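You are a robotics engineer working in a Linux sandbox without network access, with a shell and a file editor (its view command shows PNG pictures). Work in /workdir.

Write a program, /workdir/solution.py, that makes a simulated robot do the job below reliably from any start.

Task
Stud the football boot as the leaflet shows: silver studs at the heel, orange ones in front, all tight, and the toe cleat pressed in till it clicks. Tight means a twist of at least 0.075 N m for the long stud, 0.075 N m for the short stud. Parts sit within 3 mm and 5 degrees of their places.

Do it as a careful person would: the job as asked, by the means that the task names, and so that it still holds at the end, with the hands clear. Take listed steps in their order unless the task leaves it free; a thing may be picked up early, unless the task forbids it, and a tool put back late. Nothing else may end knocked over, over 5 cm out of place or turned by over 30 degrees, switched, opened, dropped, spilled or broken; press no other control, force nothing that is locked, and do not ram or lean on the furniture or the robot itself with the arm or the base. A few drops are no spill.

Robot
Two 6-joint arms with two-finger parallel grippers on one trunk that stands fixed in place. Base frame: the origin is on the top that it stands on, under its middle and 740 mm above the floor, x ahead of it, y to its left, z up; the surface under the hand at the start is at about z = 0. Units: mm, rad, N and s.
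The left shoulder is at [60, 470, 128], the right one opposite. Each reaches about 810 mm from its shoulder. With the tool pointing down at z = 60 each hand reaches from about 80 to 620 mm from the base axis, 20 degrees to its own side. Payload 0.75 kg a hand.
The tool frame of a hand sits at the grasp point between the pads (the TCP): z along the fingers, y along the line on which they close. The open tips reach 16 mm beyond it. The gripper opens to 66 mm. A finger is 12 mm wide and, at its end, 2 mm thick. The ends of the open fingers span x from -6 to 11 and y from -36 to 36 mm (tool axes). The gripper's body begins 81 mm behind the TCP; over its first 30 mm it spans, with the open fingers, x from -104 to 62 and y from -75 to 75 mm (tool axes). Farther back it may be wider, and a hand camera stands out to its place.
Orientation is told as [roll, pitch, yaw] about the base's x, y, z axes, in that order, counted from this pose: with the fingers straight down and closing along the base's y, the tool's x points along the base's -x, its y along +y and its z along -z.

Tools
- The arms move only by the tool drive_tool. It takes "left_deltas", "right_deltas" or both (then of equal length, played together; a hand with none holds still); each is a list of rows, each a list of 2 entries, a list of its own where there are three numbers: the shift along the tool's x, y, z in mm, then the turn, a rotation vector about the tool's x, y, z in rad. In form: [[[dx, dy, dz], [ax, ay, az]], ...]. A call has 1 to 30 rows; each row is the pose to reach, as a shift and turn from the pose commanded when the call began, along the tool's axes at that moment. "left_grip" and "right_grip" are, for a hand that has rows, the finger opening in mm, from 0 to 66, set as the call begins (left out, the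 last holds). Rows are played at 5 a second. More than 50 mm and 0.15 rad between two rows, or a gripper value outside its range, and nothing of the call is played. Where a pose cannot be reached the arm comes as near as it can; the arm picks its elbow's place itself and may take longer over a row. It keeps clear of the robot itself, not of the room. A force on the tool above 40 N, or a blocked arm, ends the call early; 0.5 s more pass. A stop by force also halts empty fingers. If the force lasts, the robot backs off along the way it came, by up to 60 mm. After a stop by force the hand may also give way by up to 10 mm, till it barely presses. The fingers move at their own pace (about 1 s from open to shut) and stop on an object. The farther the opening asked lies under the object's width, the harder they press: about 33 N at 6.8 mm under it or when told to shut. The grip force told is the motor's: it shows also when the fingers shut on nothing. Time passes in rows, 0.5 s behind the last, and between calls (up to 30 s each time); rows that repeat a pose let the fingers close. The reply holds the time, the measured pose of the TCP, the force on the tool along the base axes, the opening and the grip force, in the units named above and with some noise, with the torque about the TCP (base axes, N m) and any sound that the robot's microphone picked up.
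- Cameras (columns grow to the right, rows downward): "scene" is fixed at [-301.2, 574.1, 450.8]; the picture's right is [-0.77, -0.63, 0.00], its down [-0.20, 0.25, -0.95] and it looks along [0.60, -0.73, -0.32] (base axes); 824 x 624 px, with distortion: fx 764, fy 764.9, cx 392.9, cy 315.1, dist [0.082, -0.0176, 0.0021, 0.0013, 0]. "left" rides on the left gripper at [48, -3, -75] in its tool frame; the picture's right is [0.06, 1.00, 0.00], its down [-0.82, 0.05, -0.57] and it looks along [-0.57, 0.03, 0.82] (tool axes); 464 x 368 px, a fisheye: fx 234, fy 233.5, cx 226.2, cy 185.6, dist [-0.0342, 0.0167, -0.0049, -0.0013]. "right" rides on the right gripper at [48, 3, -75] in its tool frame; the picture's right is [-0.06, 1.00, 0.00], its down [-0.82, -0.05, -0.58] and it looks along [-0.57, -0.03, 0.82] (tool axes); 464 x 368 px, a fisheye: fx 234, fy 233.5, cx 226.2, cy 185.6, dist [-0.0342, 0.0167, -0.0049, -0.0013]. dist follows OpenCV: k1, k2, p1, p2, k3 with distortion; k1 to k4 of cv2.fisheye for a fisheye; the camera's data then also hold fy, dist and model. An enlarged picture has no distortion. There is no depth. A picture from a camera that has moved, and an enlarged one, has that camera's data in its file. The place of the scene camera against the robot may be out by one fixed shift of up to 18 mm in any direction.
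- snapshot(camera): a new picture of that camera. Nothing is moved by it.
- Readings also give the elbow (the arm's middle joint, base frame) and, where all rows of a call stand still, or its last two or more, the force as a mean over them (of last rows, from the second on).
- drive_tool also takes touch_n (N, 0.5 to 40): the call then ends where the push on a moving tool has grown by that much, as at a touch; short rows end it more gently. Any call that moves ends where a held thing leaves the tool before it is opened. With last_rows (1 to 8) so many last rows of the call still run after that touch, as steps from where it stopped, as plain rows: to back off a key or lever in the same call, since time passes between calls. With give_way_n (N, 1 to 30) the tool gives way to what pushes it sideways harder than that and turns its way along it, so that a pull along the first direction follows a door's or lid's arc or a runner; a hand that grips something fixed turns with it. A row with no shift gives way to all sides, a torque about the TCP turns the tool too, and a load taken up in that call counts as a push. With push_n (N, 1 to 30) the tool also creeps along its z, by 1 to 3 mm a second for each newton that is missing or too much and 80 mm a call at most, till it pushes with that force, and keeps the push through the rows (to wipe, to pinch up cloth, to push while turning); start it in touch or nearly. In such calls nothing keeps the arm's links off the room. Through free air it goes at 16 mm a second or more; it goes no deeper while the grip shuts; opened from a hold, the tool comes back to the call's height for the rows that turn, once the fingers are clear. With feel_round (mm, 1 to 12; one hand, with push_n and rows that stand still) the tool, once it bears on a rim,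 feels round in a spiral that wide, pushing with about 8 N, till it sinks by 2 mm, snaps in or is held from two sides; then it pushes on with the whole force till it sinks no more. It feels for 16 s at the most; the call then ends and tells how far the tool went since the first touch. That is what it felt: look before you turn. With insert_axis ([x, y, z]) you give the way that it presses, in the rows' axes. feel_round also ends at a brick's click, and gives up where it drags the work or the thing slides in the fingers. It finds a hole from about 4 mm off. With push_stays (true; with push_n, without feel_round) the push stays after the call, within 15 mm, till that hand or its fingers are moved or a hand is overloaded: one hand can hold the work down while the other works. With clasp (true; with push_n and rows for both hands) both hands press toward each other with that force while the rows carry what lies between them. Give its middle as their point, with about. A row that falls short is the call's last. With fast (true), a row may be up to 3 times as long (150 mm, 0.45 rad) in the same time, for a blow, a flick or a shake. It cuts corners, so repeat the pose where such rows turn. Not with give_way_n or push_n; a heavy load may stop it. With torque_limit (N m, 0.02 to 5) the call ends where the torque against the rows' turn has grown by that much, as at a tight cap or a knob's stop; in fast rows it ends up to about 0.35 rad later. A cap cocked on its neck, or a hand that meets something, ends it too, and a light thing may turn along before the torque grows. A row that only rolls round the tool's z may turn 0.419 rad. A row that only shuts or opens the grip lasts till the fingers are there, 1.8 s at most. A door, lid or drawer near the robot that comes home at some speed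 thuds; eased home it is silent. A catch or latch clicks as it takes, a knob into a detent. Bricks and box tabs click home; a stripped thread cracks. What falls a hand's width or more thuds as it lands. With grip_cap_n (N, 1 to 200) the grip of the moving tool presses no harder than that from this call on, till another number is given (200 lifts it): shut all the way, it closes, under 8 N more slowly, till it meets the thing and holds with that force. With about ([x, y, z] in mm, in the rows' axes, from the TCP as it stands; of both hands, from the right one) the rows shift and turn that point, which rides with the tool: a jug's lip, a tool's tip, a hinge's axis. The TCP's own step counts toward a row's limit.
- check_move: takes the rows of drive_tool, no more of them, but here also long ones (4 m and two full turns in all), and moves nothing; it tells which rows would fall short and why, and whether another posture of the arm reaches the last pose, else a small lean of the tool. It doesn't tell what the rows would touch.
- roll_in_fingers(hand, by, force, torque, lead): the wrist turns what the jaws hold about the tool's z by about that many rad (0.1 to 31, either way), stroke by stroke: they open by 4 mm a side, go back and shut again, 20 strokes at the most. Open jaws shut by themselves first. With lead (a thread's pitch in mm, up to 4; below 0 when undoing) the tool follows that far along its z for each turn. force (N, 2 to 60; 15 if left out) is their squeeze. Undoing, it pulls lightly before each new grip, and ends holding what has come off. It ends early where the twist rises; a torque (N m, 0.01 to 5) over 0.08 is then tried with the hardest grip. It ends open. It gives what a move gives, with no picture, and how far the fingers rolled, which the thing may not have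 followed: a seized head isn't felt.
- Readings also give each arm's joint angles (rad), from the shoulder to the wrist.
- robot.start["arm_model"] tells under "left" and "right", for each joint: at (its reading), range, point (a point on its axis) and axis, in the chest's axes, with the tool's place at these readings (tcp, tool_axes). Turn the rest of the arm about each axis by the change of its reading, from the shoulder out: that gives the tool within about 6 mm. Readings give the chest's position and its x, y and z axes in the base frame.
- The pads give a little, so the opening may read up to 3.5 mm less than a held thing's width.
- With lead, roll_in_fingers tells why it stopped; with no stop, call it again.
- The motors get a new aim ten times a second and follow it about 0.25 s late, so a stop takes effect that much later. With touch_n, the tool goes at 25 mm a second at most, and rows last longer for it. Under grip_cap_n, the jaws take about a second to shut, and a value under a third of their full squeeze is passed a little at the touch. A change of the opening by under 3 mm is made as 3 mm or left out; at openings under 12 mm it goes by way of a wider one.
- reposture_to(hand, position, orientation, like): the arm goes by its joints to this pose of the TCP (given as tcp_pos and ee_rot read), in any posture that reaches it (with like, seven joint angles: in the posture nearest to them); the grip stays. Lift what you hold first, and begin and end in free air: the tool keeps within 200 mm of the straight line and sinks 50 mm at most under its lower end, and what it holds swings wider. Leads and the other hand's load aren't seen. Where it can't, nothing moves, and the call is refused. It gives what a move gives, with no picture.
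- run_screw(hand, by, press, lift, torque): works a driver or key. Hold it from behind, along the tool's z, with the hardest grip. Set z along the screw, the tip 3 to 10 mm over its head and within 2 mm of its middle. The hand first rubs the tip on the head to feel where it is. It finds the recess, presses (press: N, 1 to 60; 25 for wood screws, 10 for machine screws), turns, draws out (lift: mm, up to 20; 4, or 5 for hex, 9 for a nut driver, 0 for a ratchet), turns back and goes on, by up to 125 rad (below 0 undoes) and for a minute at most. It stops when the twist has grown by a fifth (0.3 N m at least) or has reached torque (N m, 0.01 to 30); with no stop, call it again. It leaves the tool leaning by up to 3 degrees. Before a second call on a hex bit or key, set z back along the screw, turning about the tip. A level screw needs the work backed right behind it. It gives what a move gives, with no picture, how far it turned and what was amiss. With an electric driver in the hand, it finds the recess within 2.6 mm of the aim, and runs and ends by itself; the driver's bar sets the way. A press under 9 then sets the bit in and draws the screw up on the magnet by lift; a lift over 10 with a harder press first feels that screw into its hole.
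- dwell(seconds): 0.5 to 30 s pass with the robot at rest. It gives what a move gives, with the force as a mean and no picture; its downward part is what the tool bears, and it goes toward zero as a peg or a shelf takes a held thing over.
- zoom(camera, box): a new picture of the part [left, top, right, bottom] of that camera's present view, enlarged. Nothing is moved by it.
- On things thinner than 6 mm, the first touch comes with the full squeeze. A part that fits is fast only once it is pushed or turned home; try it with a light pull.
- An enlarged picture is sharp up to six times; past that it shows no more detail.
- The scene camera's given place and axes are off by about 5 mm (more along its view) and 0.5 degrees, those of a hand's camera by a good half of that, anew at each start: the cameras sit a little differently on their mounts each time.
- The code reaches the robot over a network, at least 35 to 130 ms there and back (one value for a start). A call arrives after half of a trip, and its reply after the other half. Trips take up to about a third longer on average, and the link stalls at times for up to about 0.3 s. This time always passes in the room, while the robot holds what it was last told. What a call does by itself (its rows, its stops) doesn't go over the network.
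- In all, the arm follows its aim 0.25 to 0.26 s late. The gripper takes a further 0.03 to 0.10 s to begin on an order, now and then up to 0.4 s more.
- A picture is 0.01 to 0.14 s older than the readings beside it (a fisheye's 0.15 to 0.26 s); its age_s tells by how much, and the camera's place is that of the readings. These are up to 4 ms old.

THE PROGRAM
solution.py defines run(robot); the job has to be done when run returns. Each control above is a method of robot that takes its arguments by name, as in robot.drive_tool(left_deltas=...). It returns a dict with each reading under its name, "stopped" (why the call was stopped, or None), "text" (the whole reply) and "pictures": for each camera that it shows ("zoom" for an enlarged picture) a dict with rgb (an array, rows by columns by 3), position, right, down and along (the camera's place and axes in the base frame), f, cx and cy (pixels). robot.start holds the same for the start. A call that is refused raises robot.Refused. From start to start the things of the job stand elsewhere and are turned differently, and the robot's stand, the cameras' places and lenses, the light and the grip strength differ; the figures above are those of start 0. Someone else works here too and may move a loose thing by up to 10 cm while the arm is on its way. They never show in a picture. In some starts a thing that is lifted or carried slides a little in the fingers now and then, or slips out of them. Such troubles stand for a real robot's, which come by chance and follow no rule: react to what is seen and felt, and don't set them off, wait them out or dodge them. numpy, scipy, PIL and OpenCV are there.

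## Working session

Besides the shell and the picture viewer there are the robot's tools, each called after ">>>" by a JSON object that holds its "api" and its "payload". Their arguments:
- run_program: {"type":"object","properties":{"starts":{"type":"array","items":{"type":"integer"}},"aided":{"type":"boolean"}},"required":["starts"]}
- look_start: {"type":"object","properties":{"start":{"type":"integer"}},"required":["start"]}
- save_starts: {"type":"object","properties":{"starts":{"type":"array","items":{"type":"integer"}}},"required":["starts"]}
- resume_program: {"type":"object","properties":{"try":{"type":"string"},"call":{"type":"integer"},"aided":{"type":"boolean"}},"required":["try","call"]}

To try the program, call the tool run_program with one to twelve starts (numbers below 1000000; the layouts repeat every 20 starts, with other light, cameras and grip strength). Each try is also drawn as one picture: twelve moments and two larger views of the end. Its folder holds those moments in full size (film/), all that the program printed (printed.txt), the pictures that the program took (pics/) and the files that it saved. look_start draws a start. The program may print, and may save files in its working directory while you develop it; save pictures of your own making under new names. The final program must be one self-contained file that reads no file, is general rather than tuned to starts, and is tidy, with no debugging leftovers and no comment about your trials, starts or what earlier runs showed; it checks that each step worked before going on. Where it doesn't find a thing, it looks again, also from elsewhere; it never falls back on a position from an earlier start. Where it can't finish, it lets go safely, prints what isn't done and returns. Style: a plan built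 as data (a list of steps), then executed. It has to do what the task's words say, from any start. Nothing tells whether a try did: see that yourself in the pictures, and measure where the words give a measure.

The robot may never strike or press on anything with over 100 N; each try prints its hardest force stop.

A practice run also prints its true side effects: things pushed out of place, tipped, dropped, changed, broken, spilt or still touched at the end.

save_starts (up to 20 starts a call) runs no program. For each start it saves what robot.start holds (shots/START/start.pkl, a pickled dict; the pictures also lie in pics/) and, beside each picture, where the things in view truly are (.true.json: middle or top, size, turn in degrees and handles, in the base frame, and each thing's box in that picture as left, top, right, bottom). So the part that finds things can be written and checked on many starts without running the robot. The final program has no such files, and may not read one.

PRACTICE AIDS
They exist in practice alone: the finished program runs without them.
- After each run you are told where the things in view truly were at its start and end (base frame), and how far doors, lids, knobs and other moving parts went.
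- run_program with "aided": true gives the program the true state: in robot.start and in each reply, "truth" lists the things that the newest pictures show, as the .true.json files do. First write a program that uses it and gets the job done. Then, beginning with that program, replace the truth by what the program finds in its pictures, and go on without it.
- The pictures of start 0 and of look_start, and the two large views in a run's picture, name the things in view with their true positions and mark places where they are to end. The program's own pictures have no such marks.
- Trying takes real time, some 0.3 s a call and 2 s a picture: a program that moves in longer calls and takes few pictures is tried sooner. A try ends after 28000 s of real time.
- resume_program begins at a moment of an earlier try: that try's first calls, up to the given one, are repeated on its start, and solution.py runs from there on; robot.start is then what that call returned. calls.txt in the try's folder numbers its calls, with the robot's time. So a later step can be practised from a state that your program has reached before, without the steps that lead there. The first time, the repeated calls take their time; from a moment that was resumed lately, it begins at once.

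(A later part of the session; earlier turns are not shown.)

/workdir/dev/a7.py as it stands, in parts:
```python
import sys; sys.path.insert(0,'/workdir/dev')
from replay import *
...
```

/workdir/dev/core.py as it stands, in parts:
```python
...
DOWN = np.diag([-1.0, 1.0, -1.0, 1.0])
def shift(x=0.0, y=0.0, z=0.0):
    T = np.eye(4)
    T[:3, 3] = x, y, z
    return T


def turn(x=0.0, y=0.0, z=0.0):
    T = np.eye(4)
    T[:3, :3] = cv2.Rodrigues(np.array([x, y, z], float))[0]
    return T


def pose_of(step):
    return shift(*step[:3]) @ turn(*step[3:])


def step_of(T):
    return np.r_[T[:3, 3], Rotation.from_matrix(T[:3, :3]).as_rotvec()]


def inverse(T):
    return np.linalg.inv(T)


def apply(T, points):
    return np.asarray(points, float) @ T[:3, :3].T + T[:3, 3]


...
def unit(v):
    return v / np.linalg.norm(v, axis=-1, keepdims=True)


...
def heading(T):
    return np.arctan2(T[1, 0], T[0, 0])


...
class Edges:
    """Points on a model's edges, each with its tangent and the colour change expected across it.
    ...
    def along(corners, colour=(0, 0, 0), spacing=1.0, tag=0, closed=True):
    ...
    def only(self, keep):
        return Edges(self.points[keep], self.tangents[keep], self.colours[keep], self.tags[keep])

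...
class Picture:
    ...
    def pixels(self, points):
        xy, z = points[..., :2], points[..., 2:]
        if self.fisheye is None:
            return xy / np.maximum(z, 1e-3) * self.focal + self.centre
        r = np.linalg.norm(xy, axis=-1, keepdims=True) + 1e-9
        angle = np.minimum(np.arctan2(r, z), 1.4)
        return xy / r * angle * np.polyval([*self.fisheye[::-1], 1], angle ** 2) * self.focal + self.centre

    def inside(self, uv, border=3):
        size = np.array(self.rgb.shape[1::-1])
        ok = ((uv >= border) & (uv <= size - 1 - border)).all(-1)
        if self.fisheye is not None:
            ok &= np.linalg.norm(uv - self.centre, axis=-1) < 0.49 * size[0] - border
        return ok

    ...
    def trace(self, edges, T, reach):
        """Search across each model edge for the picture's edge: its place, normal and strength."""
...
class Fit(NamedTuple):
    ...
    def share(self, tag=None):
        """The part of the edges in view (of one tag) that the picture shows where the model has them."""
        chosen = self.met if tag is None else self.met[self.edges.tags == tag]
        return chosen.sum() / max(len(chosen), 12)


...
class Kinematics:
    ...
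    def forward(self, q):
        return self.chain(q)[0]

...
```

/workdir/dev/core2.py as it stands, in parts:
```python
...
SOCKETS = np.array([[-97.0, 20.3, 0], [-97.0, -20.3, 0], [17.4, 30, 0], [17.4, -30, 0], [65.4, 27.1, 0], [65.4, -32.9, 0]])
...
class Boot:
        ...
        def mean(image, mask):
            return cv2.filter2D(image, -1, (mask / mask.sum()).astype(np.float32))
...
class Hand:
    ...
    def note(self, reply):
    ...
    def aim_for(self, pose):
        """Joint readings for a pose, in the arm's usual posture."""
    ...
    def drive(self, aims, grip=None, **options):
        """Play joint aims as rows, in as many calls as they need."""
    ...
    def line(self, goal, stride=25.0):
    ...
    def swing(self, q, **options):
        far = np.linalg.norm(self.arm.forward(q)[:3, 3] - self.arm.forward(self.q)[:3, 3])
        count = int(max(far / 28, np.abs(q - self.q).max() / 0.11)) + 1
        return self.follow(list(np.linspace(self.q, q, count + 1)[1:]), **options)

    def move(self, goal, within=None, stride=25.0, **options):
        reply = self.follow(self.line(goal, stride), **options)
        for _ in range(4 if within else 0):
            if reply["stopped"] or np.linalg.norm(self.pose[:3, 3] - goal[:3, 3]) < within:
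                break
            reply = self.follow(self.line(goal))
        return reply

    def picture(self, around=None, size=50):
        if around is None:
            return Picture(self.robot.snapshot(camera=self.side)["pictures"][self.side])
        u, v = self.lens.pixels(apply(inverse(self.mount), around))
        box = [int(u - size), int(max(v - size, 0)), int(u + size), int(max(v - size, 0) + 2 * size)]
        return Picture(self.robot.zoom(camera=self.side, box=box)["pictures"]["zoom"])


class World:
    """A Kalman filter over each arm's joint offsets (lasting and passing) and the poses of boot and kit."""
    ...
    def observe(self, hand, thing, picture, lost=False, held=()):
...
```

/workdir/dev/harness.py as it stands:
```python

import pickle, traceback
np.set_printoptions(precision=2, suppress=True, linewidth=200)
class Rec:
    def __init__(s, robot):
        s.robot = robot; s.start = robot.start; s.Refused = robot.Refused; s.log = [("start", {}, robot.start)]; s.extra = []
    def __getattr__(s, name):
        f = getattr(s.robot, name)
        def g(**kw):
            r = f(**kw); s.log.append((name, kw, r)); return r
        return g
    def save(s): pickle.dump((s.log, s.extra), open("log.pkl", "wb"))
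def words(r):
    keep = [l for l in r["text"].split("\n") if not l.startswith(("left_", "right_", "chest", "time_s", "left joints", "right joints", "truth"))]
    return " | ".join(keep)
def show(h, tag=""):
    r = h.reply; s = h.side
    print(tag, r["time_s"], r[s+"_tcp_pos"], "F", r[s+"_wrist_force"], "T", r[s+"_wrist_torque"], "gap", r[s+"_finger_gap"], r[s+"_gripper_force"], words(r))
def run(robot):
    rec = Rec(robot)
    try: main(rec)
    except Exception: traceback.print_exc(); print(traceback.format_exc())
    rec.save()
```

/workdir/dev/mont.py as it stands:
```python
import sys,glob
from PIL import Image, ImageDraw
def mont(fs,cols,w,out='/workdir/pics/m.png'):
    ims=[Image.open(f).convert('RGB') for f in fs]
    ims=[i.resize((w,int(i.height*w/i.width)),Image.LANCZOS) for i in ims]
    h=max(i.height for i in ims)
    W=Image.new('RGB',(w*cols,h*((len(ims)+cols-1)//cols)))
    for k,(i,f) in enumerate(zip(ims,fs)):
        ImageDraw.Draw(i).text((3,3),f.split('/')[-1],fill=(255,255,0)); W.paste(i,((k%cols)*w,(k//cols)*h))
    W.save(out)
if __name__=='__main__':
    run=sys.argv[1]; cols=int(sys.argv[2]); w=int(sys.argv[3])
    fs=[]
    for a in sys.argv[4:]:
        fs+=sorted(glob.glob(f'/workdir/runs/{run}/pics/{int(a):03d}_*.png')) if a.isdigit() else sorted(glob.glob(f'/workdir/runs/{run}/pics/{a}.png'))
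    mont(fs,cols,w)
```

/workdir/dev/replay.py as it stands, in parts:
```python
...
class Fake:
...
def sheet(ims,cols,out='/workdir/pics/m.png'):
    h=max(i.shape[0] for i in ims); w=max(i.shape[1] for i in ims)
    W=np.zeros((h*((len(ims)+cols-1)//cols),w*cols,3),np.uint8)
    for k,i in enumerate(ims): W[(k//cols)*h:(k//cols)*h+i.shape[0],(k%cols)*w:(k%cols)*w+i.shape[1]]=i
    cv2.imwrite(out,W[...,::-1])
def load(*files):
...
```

```bash
cd /workdir && cat > dev/e5.py <<'E'
def tru(r, name="stud"):
    return [(t["name"], t["centre"], t["yaw"], t["tilt"], t["foot_top_z"]) for t in r.get("truth", []) if name in t["name"] and "kit" not in t["name"] and "leaf" not in t["name"]]
def main(robot):
    w = World(robot)
    h = w.hands["right"]; h.swing(h.aim_for(shift(250, -300, 300) @ DOWN))
    h = w.hands["left"]
    h.swing(h.aim_for(shift(270, 210, 260) @ turn(0,0,-1.57) @ shift(40,0,0) @ DOWN))
    f = w.observe(h, w.kit, h.picture(), lost=True); print("kit", f and f.share(), step_of(w.kit.pose))
    h.swing(h.aim_for(shift(230, 70, 270) @ turn(0,0,-1.0) @ DOWN))
    f = w.observe(h, w.boot, h.picture(), lost=True); print("boot", f and f.share(), step_of(w.boot.pose))
    stud = lambda z: w.kit.pose @ shift(30, 215, 20 + z) @ DOWN @ shift(0, 0, -16)
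    h.swing(h.aim_for(stud(200)), grip=30)
    for z in (90, 35, 22, 2.5):
        h.move(stud(z), within=1.5)
        f = w.observe(h, w.kit, h.picture())
        print(z, "kit", f and f.share(), step_of(inverse(stud(z)) @ h.pose), np.degrees(h.offset)); show(h)
    h.move(stud(2.5), within=1.0)
    f = w.observe(h, w.kit, h.picture())
    print("kit", f and f.share(), step_of(inverse(stud(2.5)) @ h.pose), np.degrees(h.offset)); show(h)
    h.picture(np.array([2,0,10.]), 45)
    h.drive([h.q]*3, grip=5); show(h, "grip")
    h.picture(np.array([2,0,10.]), 45)
    h.move(h.pose @ shift(0,0,-40)); show(h, "lift")
    h.picture(np.array([2,0,10.]), 45)
    r = robot.snapshot(camera="scene"); print(tru(r, "long"))
    h.move(stud(200))
    sock = lambda z: w.boot.pose @ shift(*SOCKETS[0]) @ turn(0,0,-heading(w.boot.pose)-1.2) @ shift(0,0,z) @ DOWN @ shift(0,0,-16)
    for z in (60, 25, 15):
        h.move(sock(z), within=1.5)
        f = w.observe(h, w.boot, h.picture())
        print(z, "boot", f and f.share(), step_of(inverse(sock(z)) @ h.pose), np.degrees(h.offset)); show(h)
        h.picture(np.array([2,0,20.]), 45)
    print("calls", len(robot.log))
E
cat dev/core.py dev/core2.py dev/harness.py dev/e5.py > solution.py
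```

```text
(no output)
```

>>> {"api": "run_program", "payload": {"starts": [0], "aided": true}}

```text
start 0: the program ran to its end; ended at 42 s after 40 calls; force stops 0; side effects: boot stud1 is still touched; picture: runs/009_start0/film.png
truly, at the start (base frame, mm): mounted football boot middle [220.0, 5.0, 85.0], turned -65.0 degrees; long stud middle [255.0, 240.0, 25.0], turned -90.0 degrees; long stud middle [195.0, 240.0, 25.0], turned -90.0 degrees; short stud middle [270.0, -180.0, 23.0], turned -90.0 degrees; short stud middle [215.0, -180.0, 23.0], turned -90.0 degrees; short stud middle [270.0, -235.0, 23.0], turned -90.0 degrees; short stud middle [215.0, -235.0, 23.0], turned -90.0 degrees; toe cleat middle [160.0, -207.0, 24.0], turned -90.0 degrees; stud kit board middle [225.0, 25.0, 10.0], turned -90.0 degrees; stud leaflet middle [520.0, 25.0, 133.0], turned -90.0 degrees
truly, at the end (base frame, mm): mounted football boot middle [220.0, 5.0, 85.0], turned -65.0 degrees; long stud middle [201.0, 105.0, 185.0], turned -158.0 degrees; long stud middle [195.0, 240.0, 25.0], turned -90.0 degrees; short stud middle [270.0, -180.0, 23.0], turned -90.0 degrees; short stud middle [215.0, -180.0, 23.0], turned -90.0 degrees; short stud middle [270.0, -235.0, 23.0], turned -90.0 degrees; short stud middle [215.0, -235.0, 23.0], turned -90.0 degrees; toe cleat middle [160.0, -207.0, 24.0], turned -90.0 degrees; stud kit board middle [225.0, 25.0, 10.0], turned -90.0 degrees; stud leaflet middle [520.0, 25.0, 133.0], turned -90.0 degrees
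kit 1.0 [225.92  28.44  -0.05  -0.     0.    -0.01]
boot 1.0 [224.24   8.5  161.48   0.     0.01  -1.14]
90 kit 0.9922480620155039 [-2.15 -4.99 -5.5   0.02 -0.01 -0.  ] [ 0.06  0.42 -0.97 -1.93  0.99 -0.07]
 15.7 [255.0, 235.3, 128.4] F [-1.6, 0.0, -1.8] T [-0.08, -0.09, 0.0] gap 29.9 0.2 
35 kit 1.0 [ 0.09 -0.57  1.26 -0.01 -0.    0.01] [ 0.08  0.39 -0.89 -2.2   1.12 -0.29]
 18.5 [253.4, 240.8, 67.3] F [1.0, -0.1, -0.5] T [0.03, 0.03, -0.01] gap 29.9 0.1 
22 kit 1.0 [ 0.57  0.08 -0.06  0.    0.   -0.01] [ 0.09  0.31 -0.8  -2.25  1.2  -0.33]
 19.8 [253.5, 241.7, 55.8] F [0.5, 1.0, -1.4] T [-0.07, -0.01, 0.04] gap 29.9 0.1 
2.5 kit 1.0 [-0.35 -0.8  -0.29 -0.   -0.    0.  ] [ 0.09  0.24 -0.75 -2.4   1.26 -0.38]
 21.0 [254.3, 241.2, 36.5] F [0.9, -0.4, 2.2] T [-0.08, -0.07, -0.01] gap 29.9 0.2 
kit 1.0 [-0.38 -0.73 -0.32  0.   -0.01 -0.  ] [ 0.1   0.27 -0.75 -2.42  1.26 -0.39]
 23.4 [254.3, 241.4, 36.7] F [1.0, -1.3, 1.4] T [-0.1, -0.1, -0.02] gap 29.9 0.0 
grip 25.2 [253.5, 240.5, 37.0] F [-0.6, -0.6, 0.3] T [-0.13, -0.08, 0.01] gap 15.0 29.0 
lift 26.6 [252.0, 242.8, 73.8] F [-1.4, 0.4, -2.7] T [-0.09, -0.13, 0.04] gap 15.0 29.0 
[('long stud', [254.0, 244.0, 62.0], -90.0, 2, [49.0, 74.0]), ('long stud', [195.0, 240.0, 25.0], -90.0, 0, [13.0, 37.0])]
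60 boot 1.0 [-0.2  -0.11  6.08  0.    0.02  0.  ] [ 0.06  0.66 -0.37 -2.34  1.19 -0.58]
 37.3 [196.6, 102.0, 236.2] F [-0.6, 2.8, -4.3] T [-0.18, -0.05, -0.04] gap 15.0 29.2 
25 boot 0.9270833333333334 [ 0.74  0.32 -1.21 -0.   -0.    0.  ] [ 0.07  0.6  -0.4  -2.31  1.29 -0.59]
 38.9 [196.9, 102.7, 207.8] F [0.4, -0.2, -0.5] T [-0.13, -0.03, 0.02] gap 15.0 29.3 
15 boot 0.8617021276595744 [ 0.47  0.71 -0.02 -0.    0.    0.  ] [ 0.05  0.54 -0.36 -2.3   1.25 -0.52]
 41.4 [197.2, 102.5, 196.4] F [-0.4, 1.4, -0.7] T [-0.09, -0.1, -0.02] gap 15.0 29.0 
calls 41
```

```bash
cd /workdir && ls runs/009_start0/pics | grep png; cat runs/009_start0/calls.txt | cut -c1-100 | tail -8; python3 - <<'E'
import sys,glob; sys.path.insert(0,'dev')
from mont import mont
fs=sorted(glob.glob('runs/009_start0/pics/*.png'))
fs=[f for f in fs if 'scene' not in f][-12:]
mont(fs,4,464)
E
```

```text
000_left.png
000_right.png
000_scene.png
004_left.png
006_left.png
011_left.png
015_left.png
017_left.png
019_left.png
022_left.png
024_zoom.png
026_zoom.png
028_zoom.png
029_scene.png
037_left.png
038_zoom.png
041_left.png
042_zoom.png
045_left.png
046_zoom.png
33 37.5 s zoom
34 38.9 s drive_tool
35 39.0 s snapshot
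36 39.1 s zoom
37 40.3 s drive_tool
38 41.4 s drive_tool
39 41.5 s snapshot
40 41.6 s zoom
```

View /workdir/pics/m.png

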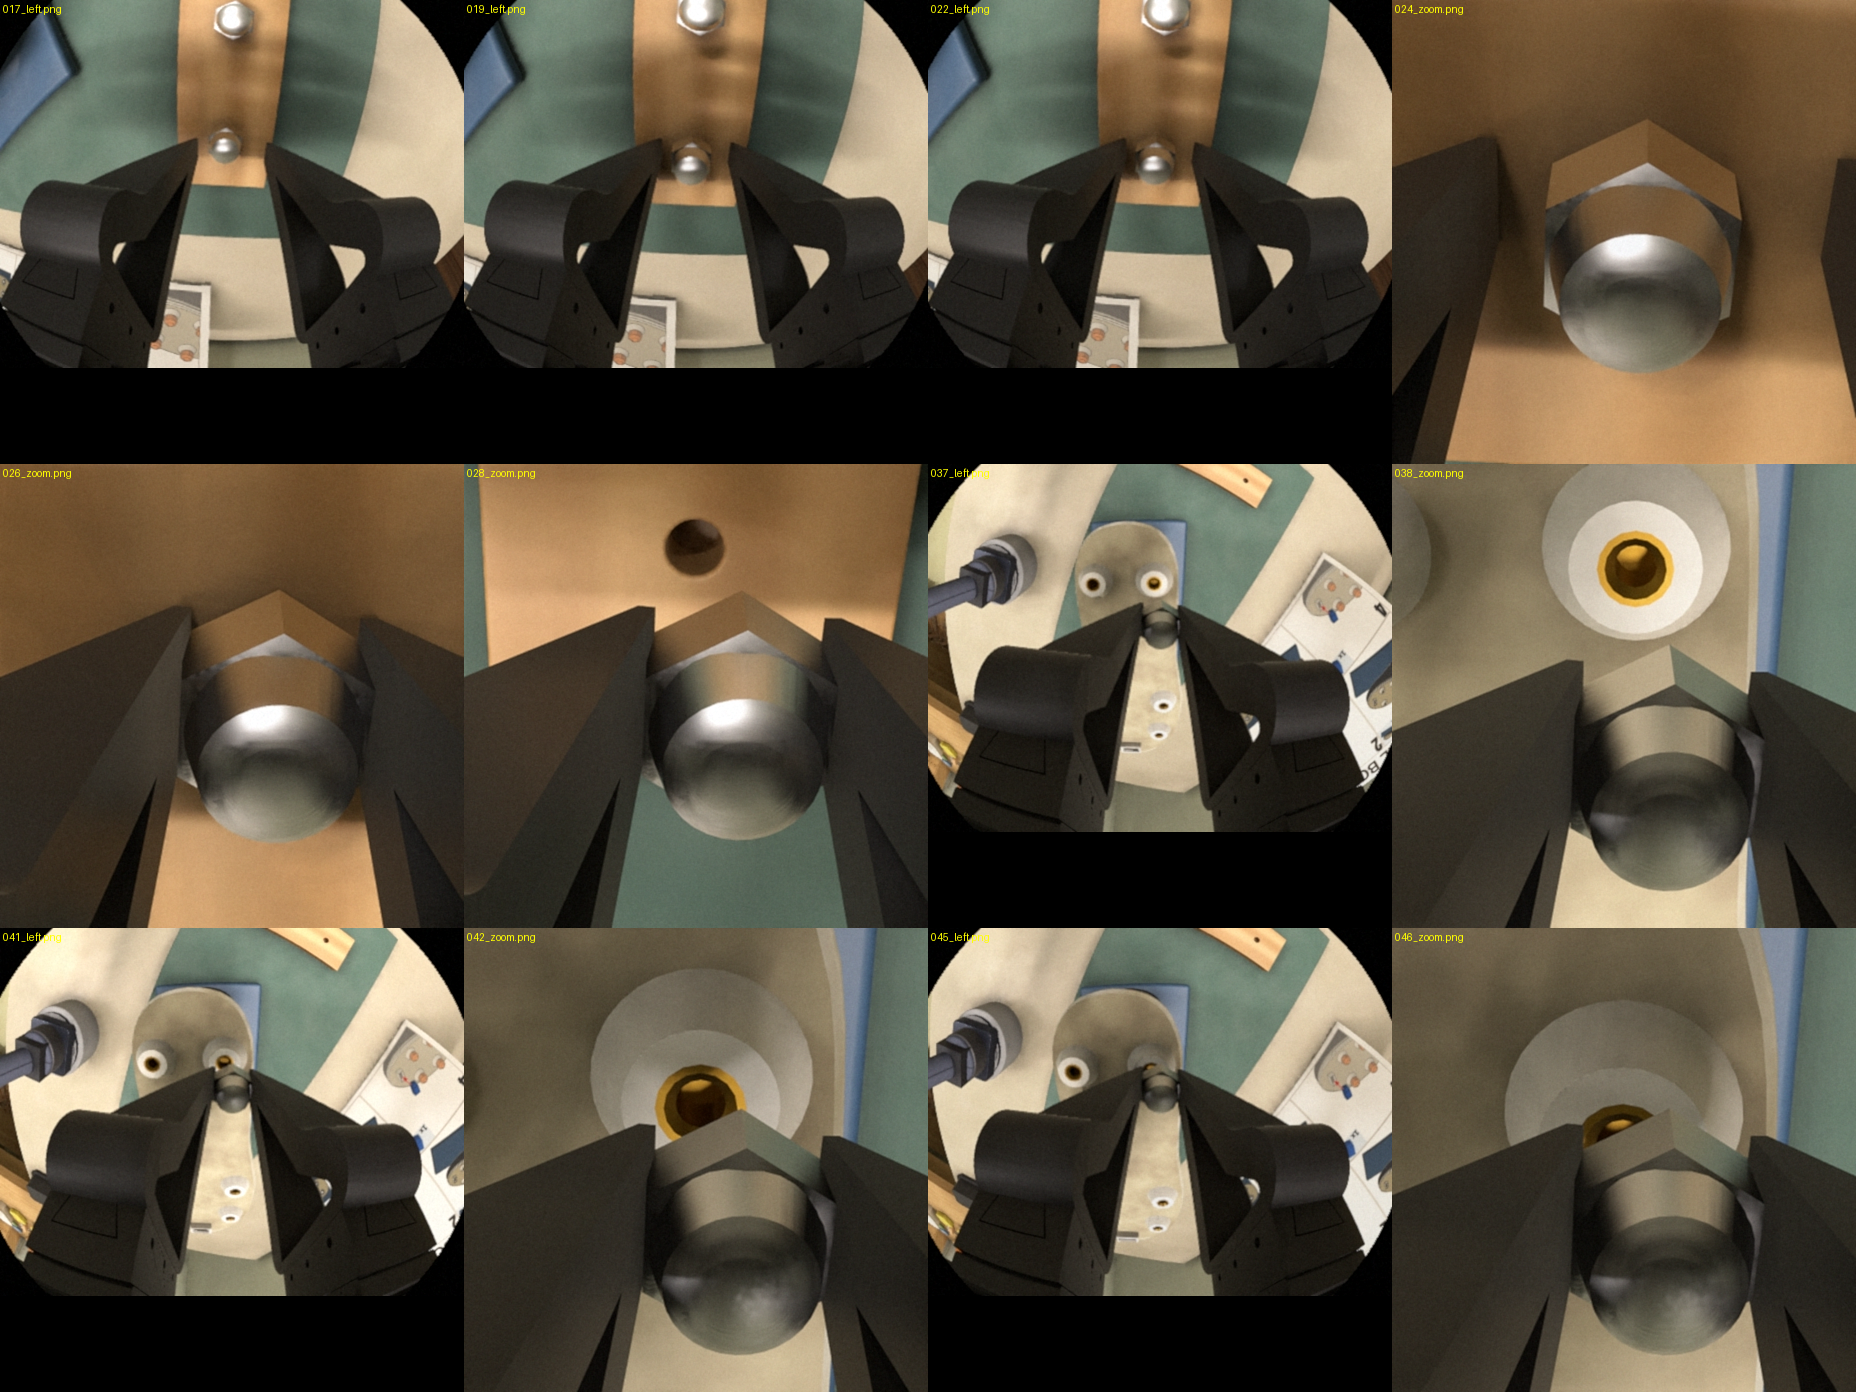

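```bash
cd /workdir && cat > dev/e6.py <<'E'
def main(robot):
    w = World(robot)
    for side, sg in (("left", 1), ("right", -1)):
        h = w.hands[side]
        h.swing(h.aim_for(shift(430, sg*400, 120) @ turn(0,0,-sg*1.57) @ DOWN))
        for g in (66, 44, 24, 12):
            h.drive([h.q]*2, grip=g)
            h.picture()
            if g > 40:
                for s in (-1, 1): h.picture(np.array([0, s*g/2, 8.]), 45)
            else: h.picture(np.array([0,0,8.]), 45)
E
cat dev/core.py dev/core2.py dev/harness.py dev/e6.py > solution.py
```

```text
(no output)
```

>>> {"api": "run_program", "payload": {"starts": [0,1,2,3,4,5], "aided": true}}

```text
start 0: the program ran to its end; ended at 24 s after 32 calls; force stops 0; side effects: none; picture: runs/010_start0/film.png
truly, at the start (base frame, mm): mounted football boot middle [220.0, 5.0, 85.0], turned -65.0 degrees; long stud middle [255.0, 240.0, 25.0], turned -90.0 degrees; long stud middle [195.0, 240.0, 25.0], turned -90.0 degrees; short stud middle [270.0, -180.0, 23.0], turned -90.0 degrees; short stud middle [215.0, -180.0, 23.0], turned -90.0 degrees; short stud middle [270.0, -235.0, 23.0], turned -90.0 degrees; short stud middle [215.0, -235.0, 23.0], turned -90.0 degrees; toe cleat middle [160.0, -207.0, 24.0], turned -90.0 degrees; stud kit board middle [225.0, 25.0, 10.0], turned -90.0 degrees; stud leaflet middle [520.0, 25.0, 133.0], turned -90.0 degrees
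truly, at the end (base frame, mm): mounted football boot middle [220.0, 5.0, 85.0], turned -65.0 degrees; long stud middle [255.0, 240.0, 25.0], turned -90.0 degrees; long stud middle [195.0, 240.0, 25.0], turned -90.0 degrees; short stud middle [270.0, -180.0, 23.0], turned -90.0 degrees; short stud middle [215.0, -180.0, 23.0], turned -90.0 degrees; short stud middle [270.0, -235.0, 23.0], turned -90.0 degrees; short stud middle [215.0, -235.0, 23.0], turned -90.0 degrees; toe cleat middle [160.0, -207.0, 24.0], turned -90.0 degrees; stud leaflet middle [520.0, 25.0, 133.0], turned -90.0 degrees

start 1: the program ran to its end; ended at 22 s after 32 calls; force stops 0; side effects: none; picture: runs/010_start1/film.png
truly, at the start (base frame, mm): mounted football boot middle [305.0, -25.0, 85.0], turned -90.0 degrees; long stud middle [355.0, 190.0, 25.0], turned -90.0 degrees; long stud middle [295.0, 190.0, 25.0], turned -90.0 degrees; short stud middle [370.0, -230.0, 23.0], turned -90.0 degrees; short stud middle [315.0, -230.0, 23.0], turned -90.0 degrees; short stud middle [370.0, -285.0, 23.0], turned -90.0 degrees; short stud middle [315.0, -285.0, 23.0], turned -90.0 degrees; toe cleat middle [260.0, -257.0, 24.0], turned -90.0 degrees; stud kit board middle [325.0, -25.0, 10.0], turned -90.0 degrees; stud leaflet middle [620.0, -25.0, 133.0], turned -90.0 degrees
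truly, at the end (base frame, mm): mounted football boot middle [305.0, -25.0, 85.0], turned -90.0 degrees; long stud middle [355.0, 190.0, 25.0], turned -90.0 degrees; long stud middle [295.0, 190.0, 25.0], turned -90.0 degrees; short stud middle [370.0, -230.0, 23.0], turned -90.0 degrees; short stud middle [315.0, -230.0, 23.0], turned -90.0 degrees; short stud middle [370.0, -285.0, 23.0], turned -90.0 degrees; short stud middle [315.0, -285.0, 23.0], turned -90.0 degrees; toe cleat middle [260.0, -257.0, 24.0], turned -90.0 degrees; stud kit board middle [325.0, -25.0, 10.0], turned -90.0 degrees; stud leaflet middle [620.0, -25.0, 133.0], turned -90.0 degrees

start 2: the program ran to its end; ended at 25 s after 32 calls; force stops 0; side effects: none; picture: runs/010_start2/film.png
truly, at the start (base frame, mm): mounted football boot middle [259.0, 72.0, 85.0], turned -95.0 degrees; long stud middle [300.0, 243.0, 25.0], turned -89.0 degrees; long stud middle [240.0, 241.0, 25.0], turned -89.0 degrees; short stud middle [323.0, -177.0, 23.0], turned -89.0 degrees; short stud middle [268.0, -178.0, 23.0], turned -89.0 degrees; short stud middle [324.0, -232.0, 23.0], turned -89.0 degrees; short stud middle [269.0, -233.0, 23.0], turned -89.0 degrees; toe cleat middle [214.0, -207.0, 24.0], turned -89.0 degrees; stud kit board middle [274.0, 27.0, 10.0], turned -89.0 degrees; stud leaflet middle [570.0, 25.0, 133.0], turned -90.0 degrees
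truly, at the end (base frame, mm): mounted football boot middle [259.0, 72.0, 85.0], turned -95.0 degrees; long stud middle [300.0, 243.0, 25.0], turned -89.0 degrees; long stud middle [240.0, 241.0, 25.0], turned -89.0 degrees; short stud middle [323.0, -177.0, 23.0], turned -89.0 degrees; short stud middle [268.0, -178.0, 23.0], turned -89.0 degrees; short stud middle [324.0, -232.0, 23.0], turned -89.0 degrees; short stud middle [269.0, -233.0, 23.0], turned -89.0 degrees; toe cleat middle [214.0, -207.0, 24.0], turned -89.0 degrees; stud leaflet middle [570.0, 25.0, 133.0], turned -90.0 degrees; stud kit board middle [274.0, 27.0, 10.0], turned -89.0 degrees

start 3: the program ran to its end; ended at 21 s after 31 calls; force stops 0; side effects: none; picture: runs/010_start3/film.png
truly, at the start (base frame, mm): mounted football boot middle [212.0, -1.0, 85.0], turned -112.0 degrees; long stud middle [255.0, 190.0, 25.0], turned -90.0 degrees; long stud middle [195.0, 190.0, 25.0], turned -90.0 degrees; short stud middle [270.0, -230.0, 23.0], turned -90.0 degrees; short stud middle [215.0, -230.0, 23.0], turned -90.0 degrees; short stud middle [270.0, -285.0, 23.0], turned -90.0 degrees; short stud middle [215.0, -285.0, 23.0], turned -90.0 degrees; toe cleat middle [160.0, -257.0, 24.0], turned -90.0 degrees; stud kit board middle [225.0, -25.0, 10.0], turned -90.0 degrees; stud leaflet middle [520.0, -25.0, 133.0], turned -90.0 degrees
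truly, at the end (base frame, mm): mounted football boot middle [212.0, -1.0, 85.0], turned -112.0 degrees; long stud middle [255.0, 190.0, 25.0], turned -90.0 degrees; long stud middle [195.0, 190.0, 25.0], turned -90.0 degrees; short stud middle [270.0, -230.0, 23.0], turned -90.0 degrees; short stud middle [215.0, -230.0, 23.0], turned -90.0 degrees; short stud middle [270.0, -285.0, 23.0], turned -90.0 degrees; short stud middle [215.0, -285.0, 23.0], turned -90.0 degrees; toe cleat middle [160.0, -257.0, 24.0], turned -90.0 degrees; stud leaflet middle [520.0, -25.0, 133.0], turned -90.0 degrees; stud kit board middle [225.0, -25.0, 10.0], turned -90.0 degrees

start 4: the program ran to its end; ended at 22 s after 31 calls; force stops 0; side effects: none; picture: runs/010_start4/film.png
truly, at the start (base frame, mm): mounted football boot middle [223.0, 3.0, 85.0], turned -77.0 degrees; long stud middle [255.0, 190.0, 25.0], turned -90.0 degrees; long stud middle [195.0, 190.0, 25.0], turned -90.0 degrees; short stud middle [270.0, -230.0, 23.0], turned -90.0 degrees; short stud middle [215.0, -230.0, 23.0], turned -90.0 degrees; short stud middle [270.0, -285.0, 23.0], turned -90.0 degrees; short stud middle [215.0, -285.0, 23.0], turned -90.0 degrees; toe cleat middle [160.0, -257.0, 24.0], turned -90.0 degrees; stud kit board middle [225.0, -25.0, 10.0], turned -90.0 degrees; stud leaflet middle [520.0, -25.0, 133.0], turned -90.0 degrees
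truly, at the end (base frame, mm): mounted football boot middle [223.0, 3.0, 85.0], turned -77.0 degrees; long stud middle [195.0, 190.0, 25.0], turned -90.0 degrees; short stud middle [270.0, -230.0, 23.0], turned -90.0 degrees; short stud middle [215.0, -230.0, 23.0], turned -90.0 degrees; short stud middle [270.0, -285.0, 23.0], turned -90.0 degrees; short stud middle [215.0, -285.0, 23.0], turned -90.0 degrees; toe cleat middle [160.0, -257.0, 24.0], turned -90.0 degrees; stud leaflet middle [520.0, -25.0, 133.0], turned -90.0 degrees; stud kit board middle [225.0, -25.0, 10.0], turned -90.0 degrees

start 5: the program ran to its end; ended at 25 s after 32 calls; force stops 0; side effects: none; picture: runs/010_start5/film.png
truly, at the start (base frame, mm): mounted football boot middle [194.0, 45.0, 85.0], turned 85.0 degrees; long stud middle [244.0, 227.0, 25.0], turned -88.0 degrees; long stud middle [184.0, 225.0, 25.0], turned -88.0 degrees; short stud middle [272.0, -192.0, 23.0], turned -88.0 degrees; short stud middle [217.0, -194.0, 23.0], turned -88.0 degrees; short stud middle [274.0, -247.0, 23.0], turned -88.0 degrees; short stud middle [219.0, -249.0, 23.0], turned -88.0 degrees; toe cleat middle [163.0, -223.0, 24.0], turned -88.0 degrees; stud kit board middle [221.0, 11.0, 10.0], turned -88.0 degrees; stud leaflet middle [520.0, 26.0, 133.0], turned -92.0 degrees
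truly, at the end (base frame, mm): mounted football boot middle [194.0, 45.0, 85.0], turned 85.0 degrees; long stud middle [184.0, 225.0, 25.0], turned -88.0 degrees; short stud middle [272.0, -192.0, 23.0], turned -88.0 degrees; short stud middle [217.0, -194.0, 23.0], turned -88.0 degrees; short stud middle [274.0, -247.0, 23.0], turned -88.0 degrees; short stud middle [219.0, -249.0, 23.0], turned -88.0 degrees; toe cleat middle [163.0, -223.0, 24.0], turned -88.0 degrees; stud leaflet middle [520.0, 26.0, 133.0], turned -92.0 degrees; stud kit board middle [221.0, 11.0, 10.0], turned -88.0 degrees
```

```bash
cd /workdir && python3 - <<'E'
import sys,glob; sys.path.insert(0,'dev')
from replay import *
from mont import mont
F=Fake('010_start3')
ims=[]
for n,k,r in F.log:
    if n=='zoom' and k['camera']=='left':
        a=r['pictures']['zoom']['rgb'].astype(float)
        ims.append((255*(a/255)**.55).astype(np.uint8))
sheet(ims,3)
E
```

```text
(no output)
```

View /workdir/pics/m.png

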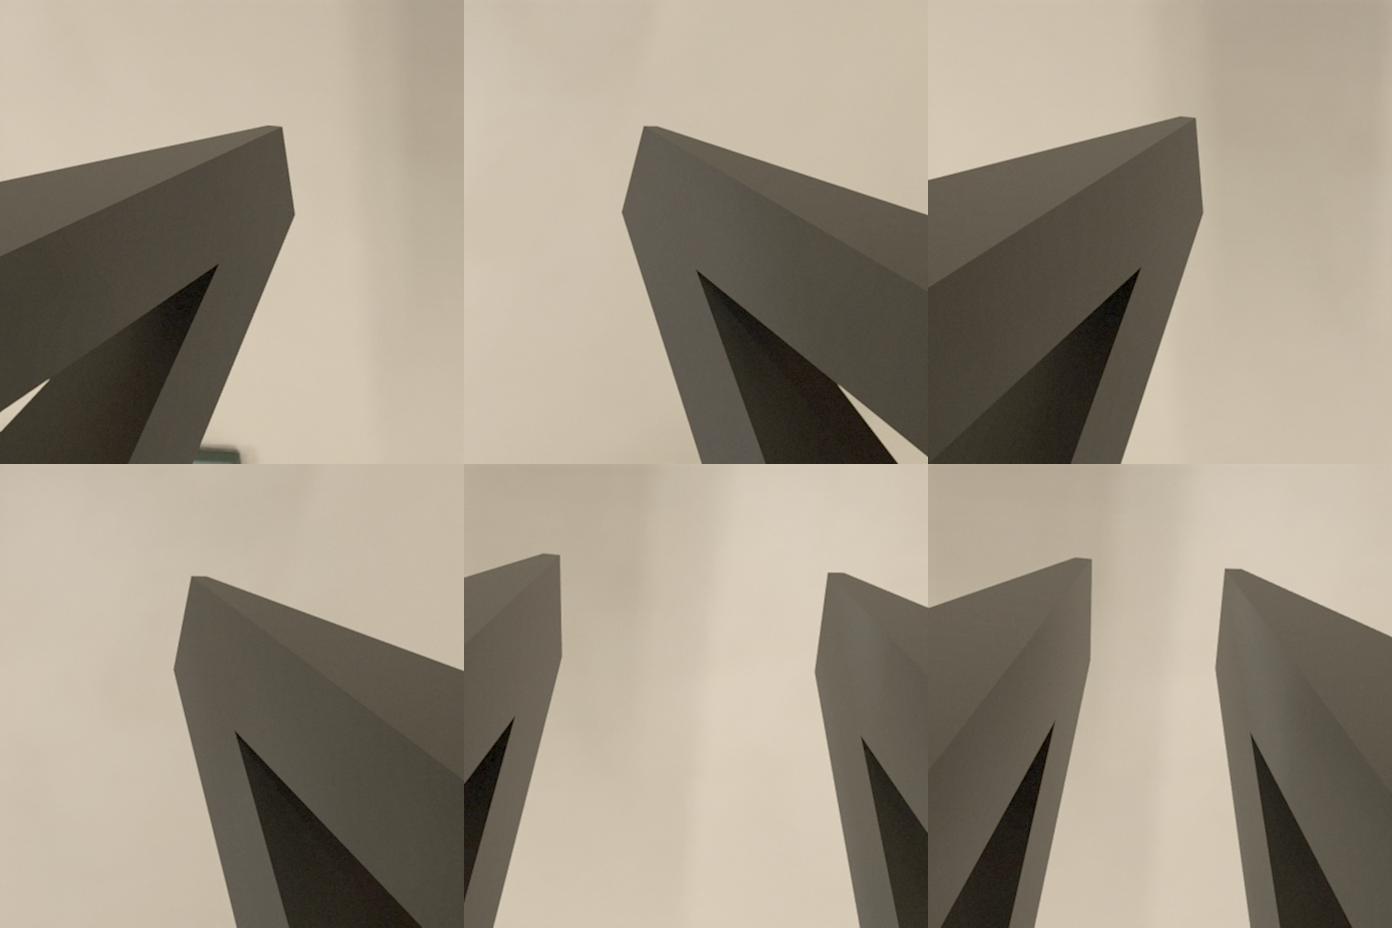

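```bash
cd /workdir && cat > dev/a8.py <<'E'
import sys; sys.path.insert(0,'/workdir/dev')
from replay import *
from scipy.optimize import least_squares
ns,_=load('dev/core.py','dev/core2.py'); globals().update(ns)
np.set_printoptions(precision=2,suppress=True,linewidth=200)
obs=[]
for run in [f'010_start{i}' for i in range(6)]:
    F=Fake(run)
    H={s:Hand(F,s) for s in ('left','right')}
    for n,k,r in F.log:
        if n=='drive_tool':
            for h in H.values(): h.note(r)
        if n=='zoom':
            h=H[k['camera']]; p=Picture(r['pictures']['zoom'])
            M=inverse(h.arm.forward(h.q))@p.read_pose
            obs.append((run,h.side,h.gap,p,M,h.mount))
def poly(P,gap,s):
    P=P.reshape(-1,3).copy(); P[:,1]=s*(P[:,1]+gap/2); return P
P0=np.array([[13,9,-9],[6,1.5,16],[6,0,16],[-4,0,16],[-14,0,-9.]])
keys=sorted({o[:2] for o in obs})
def edges(P,gap):
    E=None
    for s in (1,-1):
        Q=poly(P[0 if s>0 else 1],gap,s)
        for i in range(4):
            a,b=Q[i],Q[i+1]; d=unit(b-a)*.35
            c=[a+d,b-d] if s>0 else [b-d,a+d]
            e=Edges.along(c,(.6,.6,.6),.5 if i in(1,2) else 1.5,tag=i+(4 if s<0 else 0),closed=False)
            E=e if E is None else E+e
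    return E
P=np.array([P0,P0]); C=np.zeros((len(keys),6))
for it,reach in enumerate((45,30,15,6,3,3)):
    data=[]
    for run,side,gap,p,M,M0 in obs:
        j=keys.index((run,side)); T=inverse(M)@pose_of(C[j])
        E=edges(P,gap); uv=p.pixels(apply(T,E.points)); E=E.only(p.inside(uv,6))
        if len(E)<5: continue
        found,normal,st=p.trace(E,T,reach); ok=st>12
        fi=(E.tags>=4).astype(int); si=E.tags%4
        Q=np.array([poly(P[0],gap,1),poly(P[1],gap,-1)])
        t=np.linalg.norm(E.points-Q[fi,si],axis=1)/np.linalg.norm(Q[fi,si+1]-Q[fi,si],axis=1)
        data.append((j,gap,p,inverse(M),fi[ok],si[ok],t[ok],found[ok],normal[ok]))
    def res(x):
        Pp=x[:30].reshape(2,5,3); Cc=x[30:-1].reshape(-1,6); out=[]
        for j,gap,p,Mi,fi,si,t,found,normal in data:
            Q=np.array([poly(Pp[0],gap,1),poly(Pp[1],gap,-1)])
            pts=Q[fi,si]*(1-t[:,None])+Q[fi,si+1]*t[:,None]
            out.append(((p.pixels(apply(Mi@pose_of(Cc[j]),pts))-found)*normal).sum(1)+x[-1])
        out.append((Cc/np.array([1.5,1.5,1.5,.005,.005,.005])).ravel()*.5)
        out.append((Pp-P0).ravel()*(1. if it<2 else .02)); out.append((Pp[:,[0,4],2]+9).ravel()); out.append([x[-1]*3])
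        return np.concatenate(out)
    s=least_squares(res,np.r_[P.ravel(),C.ravel(),0],loss='soft_l1',f_scale=max(reach/5,.5),max_nfev=15)
    P=s.x[:30].reshape(2,5,3); C=s.x[30:-1].reshape(-1,6)
    print(reach,np.median(np.abs(s.fun)),s.x[-1],len(s.fun))
print(P)
for k,c in zip(keys,C): print(k,c[:3],np.degrees(c[3:]))
print(step_of(obs[0][5]),step_of(obs[-1][5]))
E
time python3 dev/a8.py
```

```text
45 1.2296571075768943 -0.3594673337465614 4601
30 0.6482150272241437 -0.11926093129391557 5058
15 0.5569611913117634 0.12297667472338522 4874
6 0.4575174120986305 -3.8293750926949115 2599
3 0.6637779721040589 -0.04472888191267982 1259
3 0.47332935560605116 -0.06798453031637638 2559
[[[  12.59   13.28   -8.51]
  [   7.54    1.63   17.59]
  [   8.46   -0.26   15.39]
  [  -1.64   -0.33   15.22]
  [ -11.23    2.26   -8.71]]

 [[  16.7    72.29   -8.75]
  [   9.96  -63.35    9.44]
  [   8.38    0.07   15.75]
  [-161.72   -2.63   11.96]
  [  -9.65   -0.11   -9.  ]]]
('010_start0', 'left') [-0.69  2.43  1.73] [ 1.04 -0.34  0.55]
('010_start0', 'right') [ 2.37  0.98 -1.03] [-0.31 -0.01 -0.24]
('010_start1', 'left') [ 5.02 -1.91 -1.71] [-0.87 -3.36 -0.36]
('010_start1', 'right') [-2.94  0.3   4.12] [-0.03 -0.01 -0.73]
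('010_start2', 'left') [-0.12 -0.7   0.68] [1.49 0.23 0.9 ]
('010_start2', 'right') [-0.61 -3.01  0.8 ] [-0.82 -2.27 -0.83]
('010_start3', 'left') [-0.27 -0.46  6.22] [ 0.34 -2.62  0.17]
('010_start3', 'right') [ 0.16  0.44 -0.41] [ 0.4   0.12 -0.09]
('010_start4', 'left') [-0.76  0.39 -1.06] [ 0.3  -1.31  0.19]
('010_start4', 'right') [ 0.79  0.84 -0.03] [ 0.16 -0.26 -0.15]
('010_start5', 'left') [0.01 1.04 6.5 ] [ 0.46 -2.18 -0.13]
('010_start5', 'right') [-1.67 -0.76  1.02] [0.04 0.02 0.32]
[ 48.08  -2.15 -74.99  -0.49  -0.46   1.46] [ 47.57   2.78 -74.68  -0.47  -0.5    1.57]
real	0m28.242s
user	0m39.262s
sys	0m0.227s
```

```bash
cd /workdir && cat > dev/a9.py <<'E'
import sys; sys.path.insert(0,'/workdir/dev')
from replay import *
from scipy.optimize import least_squares
ns,_=load('dev/core.py','dev/core2.py'); globals().update(ns)
np.set_printoptions(precision=2,suppress=True,linewidth=200)
obs=[]
for run in [f'010_start{i}' for i in range(6)]:
    F=Fake(run)
    H={s:Hand(F,s) for s in ('left','right')}
    for n,k,r in F.log:
        if n=='drive_tool':
            for h in H.values(): h.note(r)
        if n=='snapshot' and run[-1] in '01':
            h=H[k['camera']]; p=Picture(r['pictures'][h.side]); M=inverse(h.arm.forward(h.q))@p.read_pose
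            print(run,h.side,h.gap,M[:3,3],np.degrees(step_of(inverse(h.mount)@M)[3:]),h.mount[:3,3])
        if n=='zoom':
            h=H[k['camera']]; p=Picture(r['pictures']['zoom'])
            M=inverse(h.arm.forward(h.q))@p.read_pose
            obs.append((run,h.side,h.gap,p,M,h.mount))
pickle.dump([(a,b,c,p.rgb.astype(np.uint8),p.focal,p.centre,M,M0) for a,b,c,p,M,M0 in obs],open('/tmp/fing.pkl','wb'))
E
python3 dev/a9.py
```

```text
010_start0 left 66.0 [ 48.33  -3.59 -75.09] [-0.13  0.03 -0.05] [ 48.08  -2.15 -74.99]
010_start0 left 43.9 [ 48.18  -3.26 -75.  ] [-0.11  0.07 -0.07] [ 48.08  -2.15 -74.99]
010_start0 left 24.1 [ 48.16  -3.11 -75.05] [-0.11 -0.02 -0.08] [ 48.08  -2.15 -74.99]
010_start0 left 11.9 [ 48.13  -3.31 -74.9 ] [-0.12  0.04 -0.13] [ 48.08  -2.15 -74.99]
010_start0 right 66.0 [ 47.68   2.97 -74.99] [ 0.08  0.01 -0.05] [ 47.56   2.76 -74.88]
010_start0 right 43.9 [ 47.91   2.86 -74.94] [-0.01  0.04 -0.04] [ 47.56   2.76 -74.88]
010_start0 right 24.1 [ 47.91   2.86 -74.94] [ 0.02  0.03 -0.05] [ 47.56   2.76 -74.88]
010_start0 right 11.9 [ 47.91   2.86 -74.94] [ 0.04  0.02 -0.07] [ 47.56   2.76 -74.88]
010_start1 left 66.0 [ 47.51  -1.46 -74.76] [ 0.07 -0.02  0.07] [ 46.37  -2.9  -74.91]
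010_start1 left 43.9 [ 47.46  -1.56 -74.76] [0.04 0.07 0.04] [ 46.37  -2.9  -74.91]
010_start1 left 24.1 [ 47.6   -1.86 -74.86] [0.03 0.1  0.04] [ 46.37  -2.9  -74.91]
010_start1 left 12.0 [ 47.7   -1.86 -75.25] [-0.04  0.04  0.08] [ 46.37  -2.9  -74.91]
010_start1 right 66.0 [ 47.31   3.19 -74.75] [ 0.05 -0.07 -0.01] [ 47.81   3.02 -74.78]
010_start1 right 43.9 [ 47.21   3.19 -74.75] [ 0.04 -0.09  0.01] [ 47.81   3.02 -74.78]
010_start1 right 24.1 [ 47.32   3.09 -74.65] [ 0.03 -0.04 -0.09] [ 47.81   3.02 -74.78]
010_start1 right 12.0 [ 47.32   3.19 -74.65] [ 0.03 -0.04 -0.09] [ 47.81   3.02 -74.78]
```

```bash
cd /workdir && cat > dev/a8.py <<'E'
import sys; sys.path.insert(0,'/workdir/dev')
from replay import *
from scipy.optimize import least_squares
ns,_=load('dev/core.py','dev/core2.py'); globals().update(ns)
np.set_printoptions(precision=2,suppress=True,linewidth=200)
obs=[]
for run in [f'010_start{i}' for i in range(6)]:
    F=Fake(run)
    H={s:Hand(F,s) for s in ('left','right')}
    for n,k,r in F.log:
        if n=='drive_tool':
            for h in H.values(): h.note(r)
        if n=='snapshot': h=H[k['camera']]; snap=Picture(r['pictures'][h.side])
        if n=='zoom':
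            p=Picture(r['pictures']['zoom'])
            M0=h.mount.copy(); M0[:3,3]=48,(-3 if h.side=='left' else 3),-75
            rel=inverse(snap.read_pose)@p.read_pose
            if run[-1]=='0' and h.side=='left':
                b=k['box']; print(b,rel[:3,3],snap.pixels(rel[:3,2]),rel[:3,0].round(4),rel[:3,1].round(4),p.focal,p.centre)
            rel[:3,3]=0
            obs.append((run,h.side,h.gap,p,M0@rel))
keys=sorted({o[:2] for o in obs})
P0=np.array([[13,9,-9],[7,1.5,16],[7,0,16],[-3,0,16],[-12,0,-9.]])
def poly(P,gap,s):
    P=P.reshape(-1,3).copy(); P[:,1]=s*(P[:,1]+gap/2); return P
data=[]
for run,side,gap,p,M in obs:
    g=cv2.GaussianBlur(p.rgb.mean(2),(0,0),1); lo,hi=np.percentile(g,[15,92]); 
    m=(g<(lo+hi)/2).astype(np.uint8)
    for c in cv2.findContours(m,cv2.RETR_EXTERNAL,cv2.CHAIN_APPROX_NONE)[0]:
        if cv2.contourArea(c)<6000: continue
        a=cv2.approxPolyDP(c,1.8,True)[:,0].astype(float)
        inner=(a>3).all(1)&(a<460).all(1)
        idx=[i for i in range(len(a)) if inner[i] and a[i,1]<290]
        if len(idx)!=3: continue
        cc=c[:,0].astype(float)
        s=1 if cc[:,0].mean()>a[idx,0].mean() else -1
        idx=sorted(idx,key=lambda i:a[i,1]); top=sorted(idx[:2],key=lambda i:-s*a[i,0]); A,B,C=top[0],top[1],idx[2]
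        n=len(a); d=1 if (A+1)%n==B else -1
        pts=a[[(A-d)%n,A,B,C,(C+d)%n]]
        for i in range(4):
            u,v=pts[i],pts[i+1]; L=np.linalg.norm(v-u); t=(v-u)/L
            if i==0: u=v-t*min(L,150); L=min(L,150)
            if i==3: L=min(L,200)
            nn=np.array([-t[1],t[0]])
            for f in np.linspace(4,L-4,3 if i==1 else 8):
                off=np.arange(-6,6.01,.25); line=u+t*f+nn*off[:,None]
                pr=cv2.remap(g,line[:,0].astype(np.float32),line[:,1].astype(np.float32),1)[:,0]
                sl=np.abs(np.gradient(pr))**2; o=(sl*off).sum()/sl.sum()
                data.append((keys.index((run,side)),gap,s,i,*((u+t*f+nn*o-p.centre)/p.focal),p.focal[0],*inverse(M)[:3].ravel()))
D=np.array(data); print(len(D),np.bincount(D[:,0].astype(int)))
j=D[:,0].astype(int); si=D[:,3].astype(int); fi=(D[:,2]<0).astype(int); Mi=D[:,7:].reshape(-1,3,4)
def res(x):
    P=x[:30].reshape(2,5,3); C=x[30:].reshape(-1,6); R=np.array([pose_of(c) for c in C])
    def pr(k):
        Q=P[fi,si+k].copy(); Q[:,1]=D[:,2]*(Q[:,1]+D[:,1]/2)
        Q=np.einsum('nij,nj->ni',R[j,:3,:3],Q-[0,0,16])+[0,0,16]+R[j,:3,3]; Q=np.einsum('nij,nj->ni',Mi[:,:,:3],Q)+Mi[:,:,3]
        return Q[:,:2]/Q[:,2:]
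    a,b=pr(0),pr(1); t=unit(b-a); d=D[:,4:6]-a
    return np.r_[(t[:,0]*d[:,1]-t[:,1]*d[:,0])*D[:,6],(C/[1.5,1.5,1.5,.005,.005,.005]).ravel()*.5,(P-P0).ravel()*.01,(P[:,[0,4],2]+9).ravel()]
s=least_squares(res,np.r_[P0.ravel(),P0.ravel(),np.zeros(6*len(keys))],loss='soft_l1',f_scale=1)
print(np.median(np.abs(s.fun[:len(D)])),s.fun[:len(D)].std()); print(s.x[:30].reshape(2,5,3))
for k,c in zip(keys,s.x[30:].reshape(-1,6)): print(k,c[:3],np.degrees(c[3:]))
E
time python3 dev/a8.py
```

```text
[101, 117, 191, 207] [0. 0. 0.] [226.21 185.6 ] [ 1.  0. -0.] [-0.  1. -0.] [988.5 988.5] [614.4 349.7]
[256, 125, 346, 215] [0. 0. 0.] [226.22 185.6 ] [ 1.  0. -0.] [-0.  1. -0.] [1018.2 1018.2] [-130.9  311.1]
[126, 118, 216, 208] [0. 0. 0.] [226.2 185.6] [1. 0. 0.] [-0.  1. -0.] [1074.7 1074.7] [511.  349.2]
[231, 123, 321, 213] [0. 0. 0.] [226.2 185.6] [1. 0. 0.] [-0.  1. -0.] [1095. 1095.] [-22.7 323.9]
[179, 120, 269, 210] [ 0. -0.  0.] [226.2 185.6] [ 1. -0. -0.] [-0.  1.  0.] [1154. 1154.] [243.3 339.7]
[179, 120, 269, 210] [-0.  0.  0.] [226.2 185.6] [1. 0. 0.] [-0.  1. -0.] [1154. 1154.] [243.3 339.7]
2106 [189 216 216  81 135 162 189 189 216 189 189 135]
0.3148690573674449 0.47095362090048476
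[[[ 13.34  12.83  -9.  ]
  [  8.     1.26  17.43]
  [  8.42  -0.42  16.36]
  [ -1.57  -0.49  16.31]
  [-10.77   2.13  -9.  ]]

 [[ 13.59  13.02  -9.  ]
  [  8.66   1.67  16.1 ]
  [  8.49   0.28  16.34]
  [ -1.37   0.21  16.12]
  [-10.48   2.75  -9.  ]]]
('010_start0', 'left') [-1.06  2.59  1.2 ] [0.07 0.03 0.05]
('010_start0', 'right') [ 2.37  1.3  -2.05] [-0.21  0.18 -0.27]
('010_start1', 'left') [ 4.47 -2.76 -2.45] [-0.02  0.24 -0.05]
('010_start1', 'right') [-2.33  0.49  2.55] [-0.15  0.18 -0.65]
('010_start2', 'left') [ 1.14 -0.78 -0.4 ] [-0.1  -0.32  0.23]
('010_start2', 'right') [-1.33 -1.96  0.06] [ 0.    0.1  -0.34]
('010_start3', 'left') [-0.75 -1.43  5.32] [ 0.14 -0.17  0.22]
('010_start3', 'right') [ 0.75  0.36 -1.59] [-0.02  0.26  0.05]
('010_start4', 'left') [ 0.23 -0.45 -1.54] [ 0.04 -0.05 -0.16]
('010_start4', 'right') [ 1.01  1.59 -1.48] [-0.06 -0.31 -0.27]
('010_start5', 'left') [-1.07  1.49  5.8 ] [ 0.12  0.03 -0.18]
('010_start5', 'right') [-1.78 -0.58 -0.31] [-0.29 -0.2  -0.14]
real	0m5.530s
user	0m8.324s
sys	0m0.553s
```

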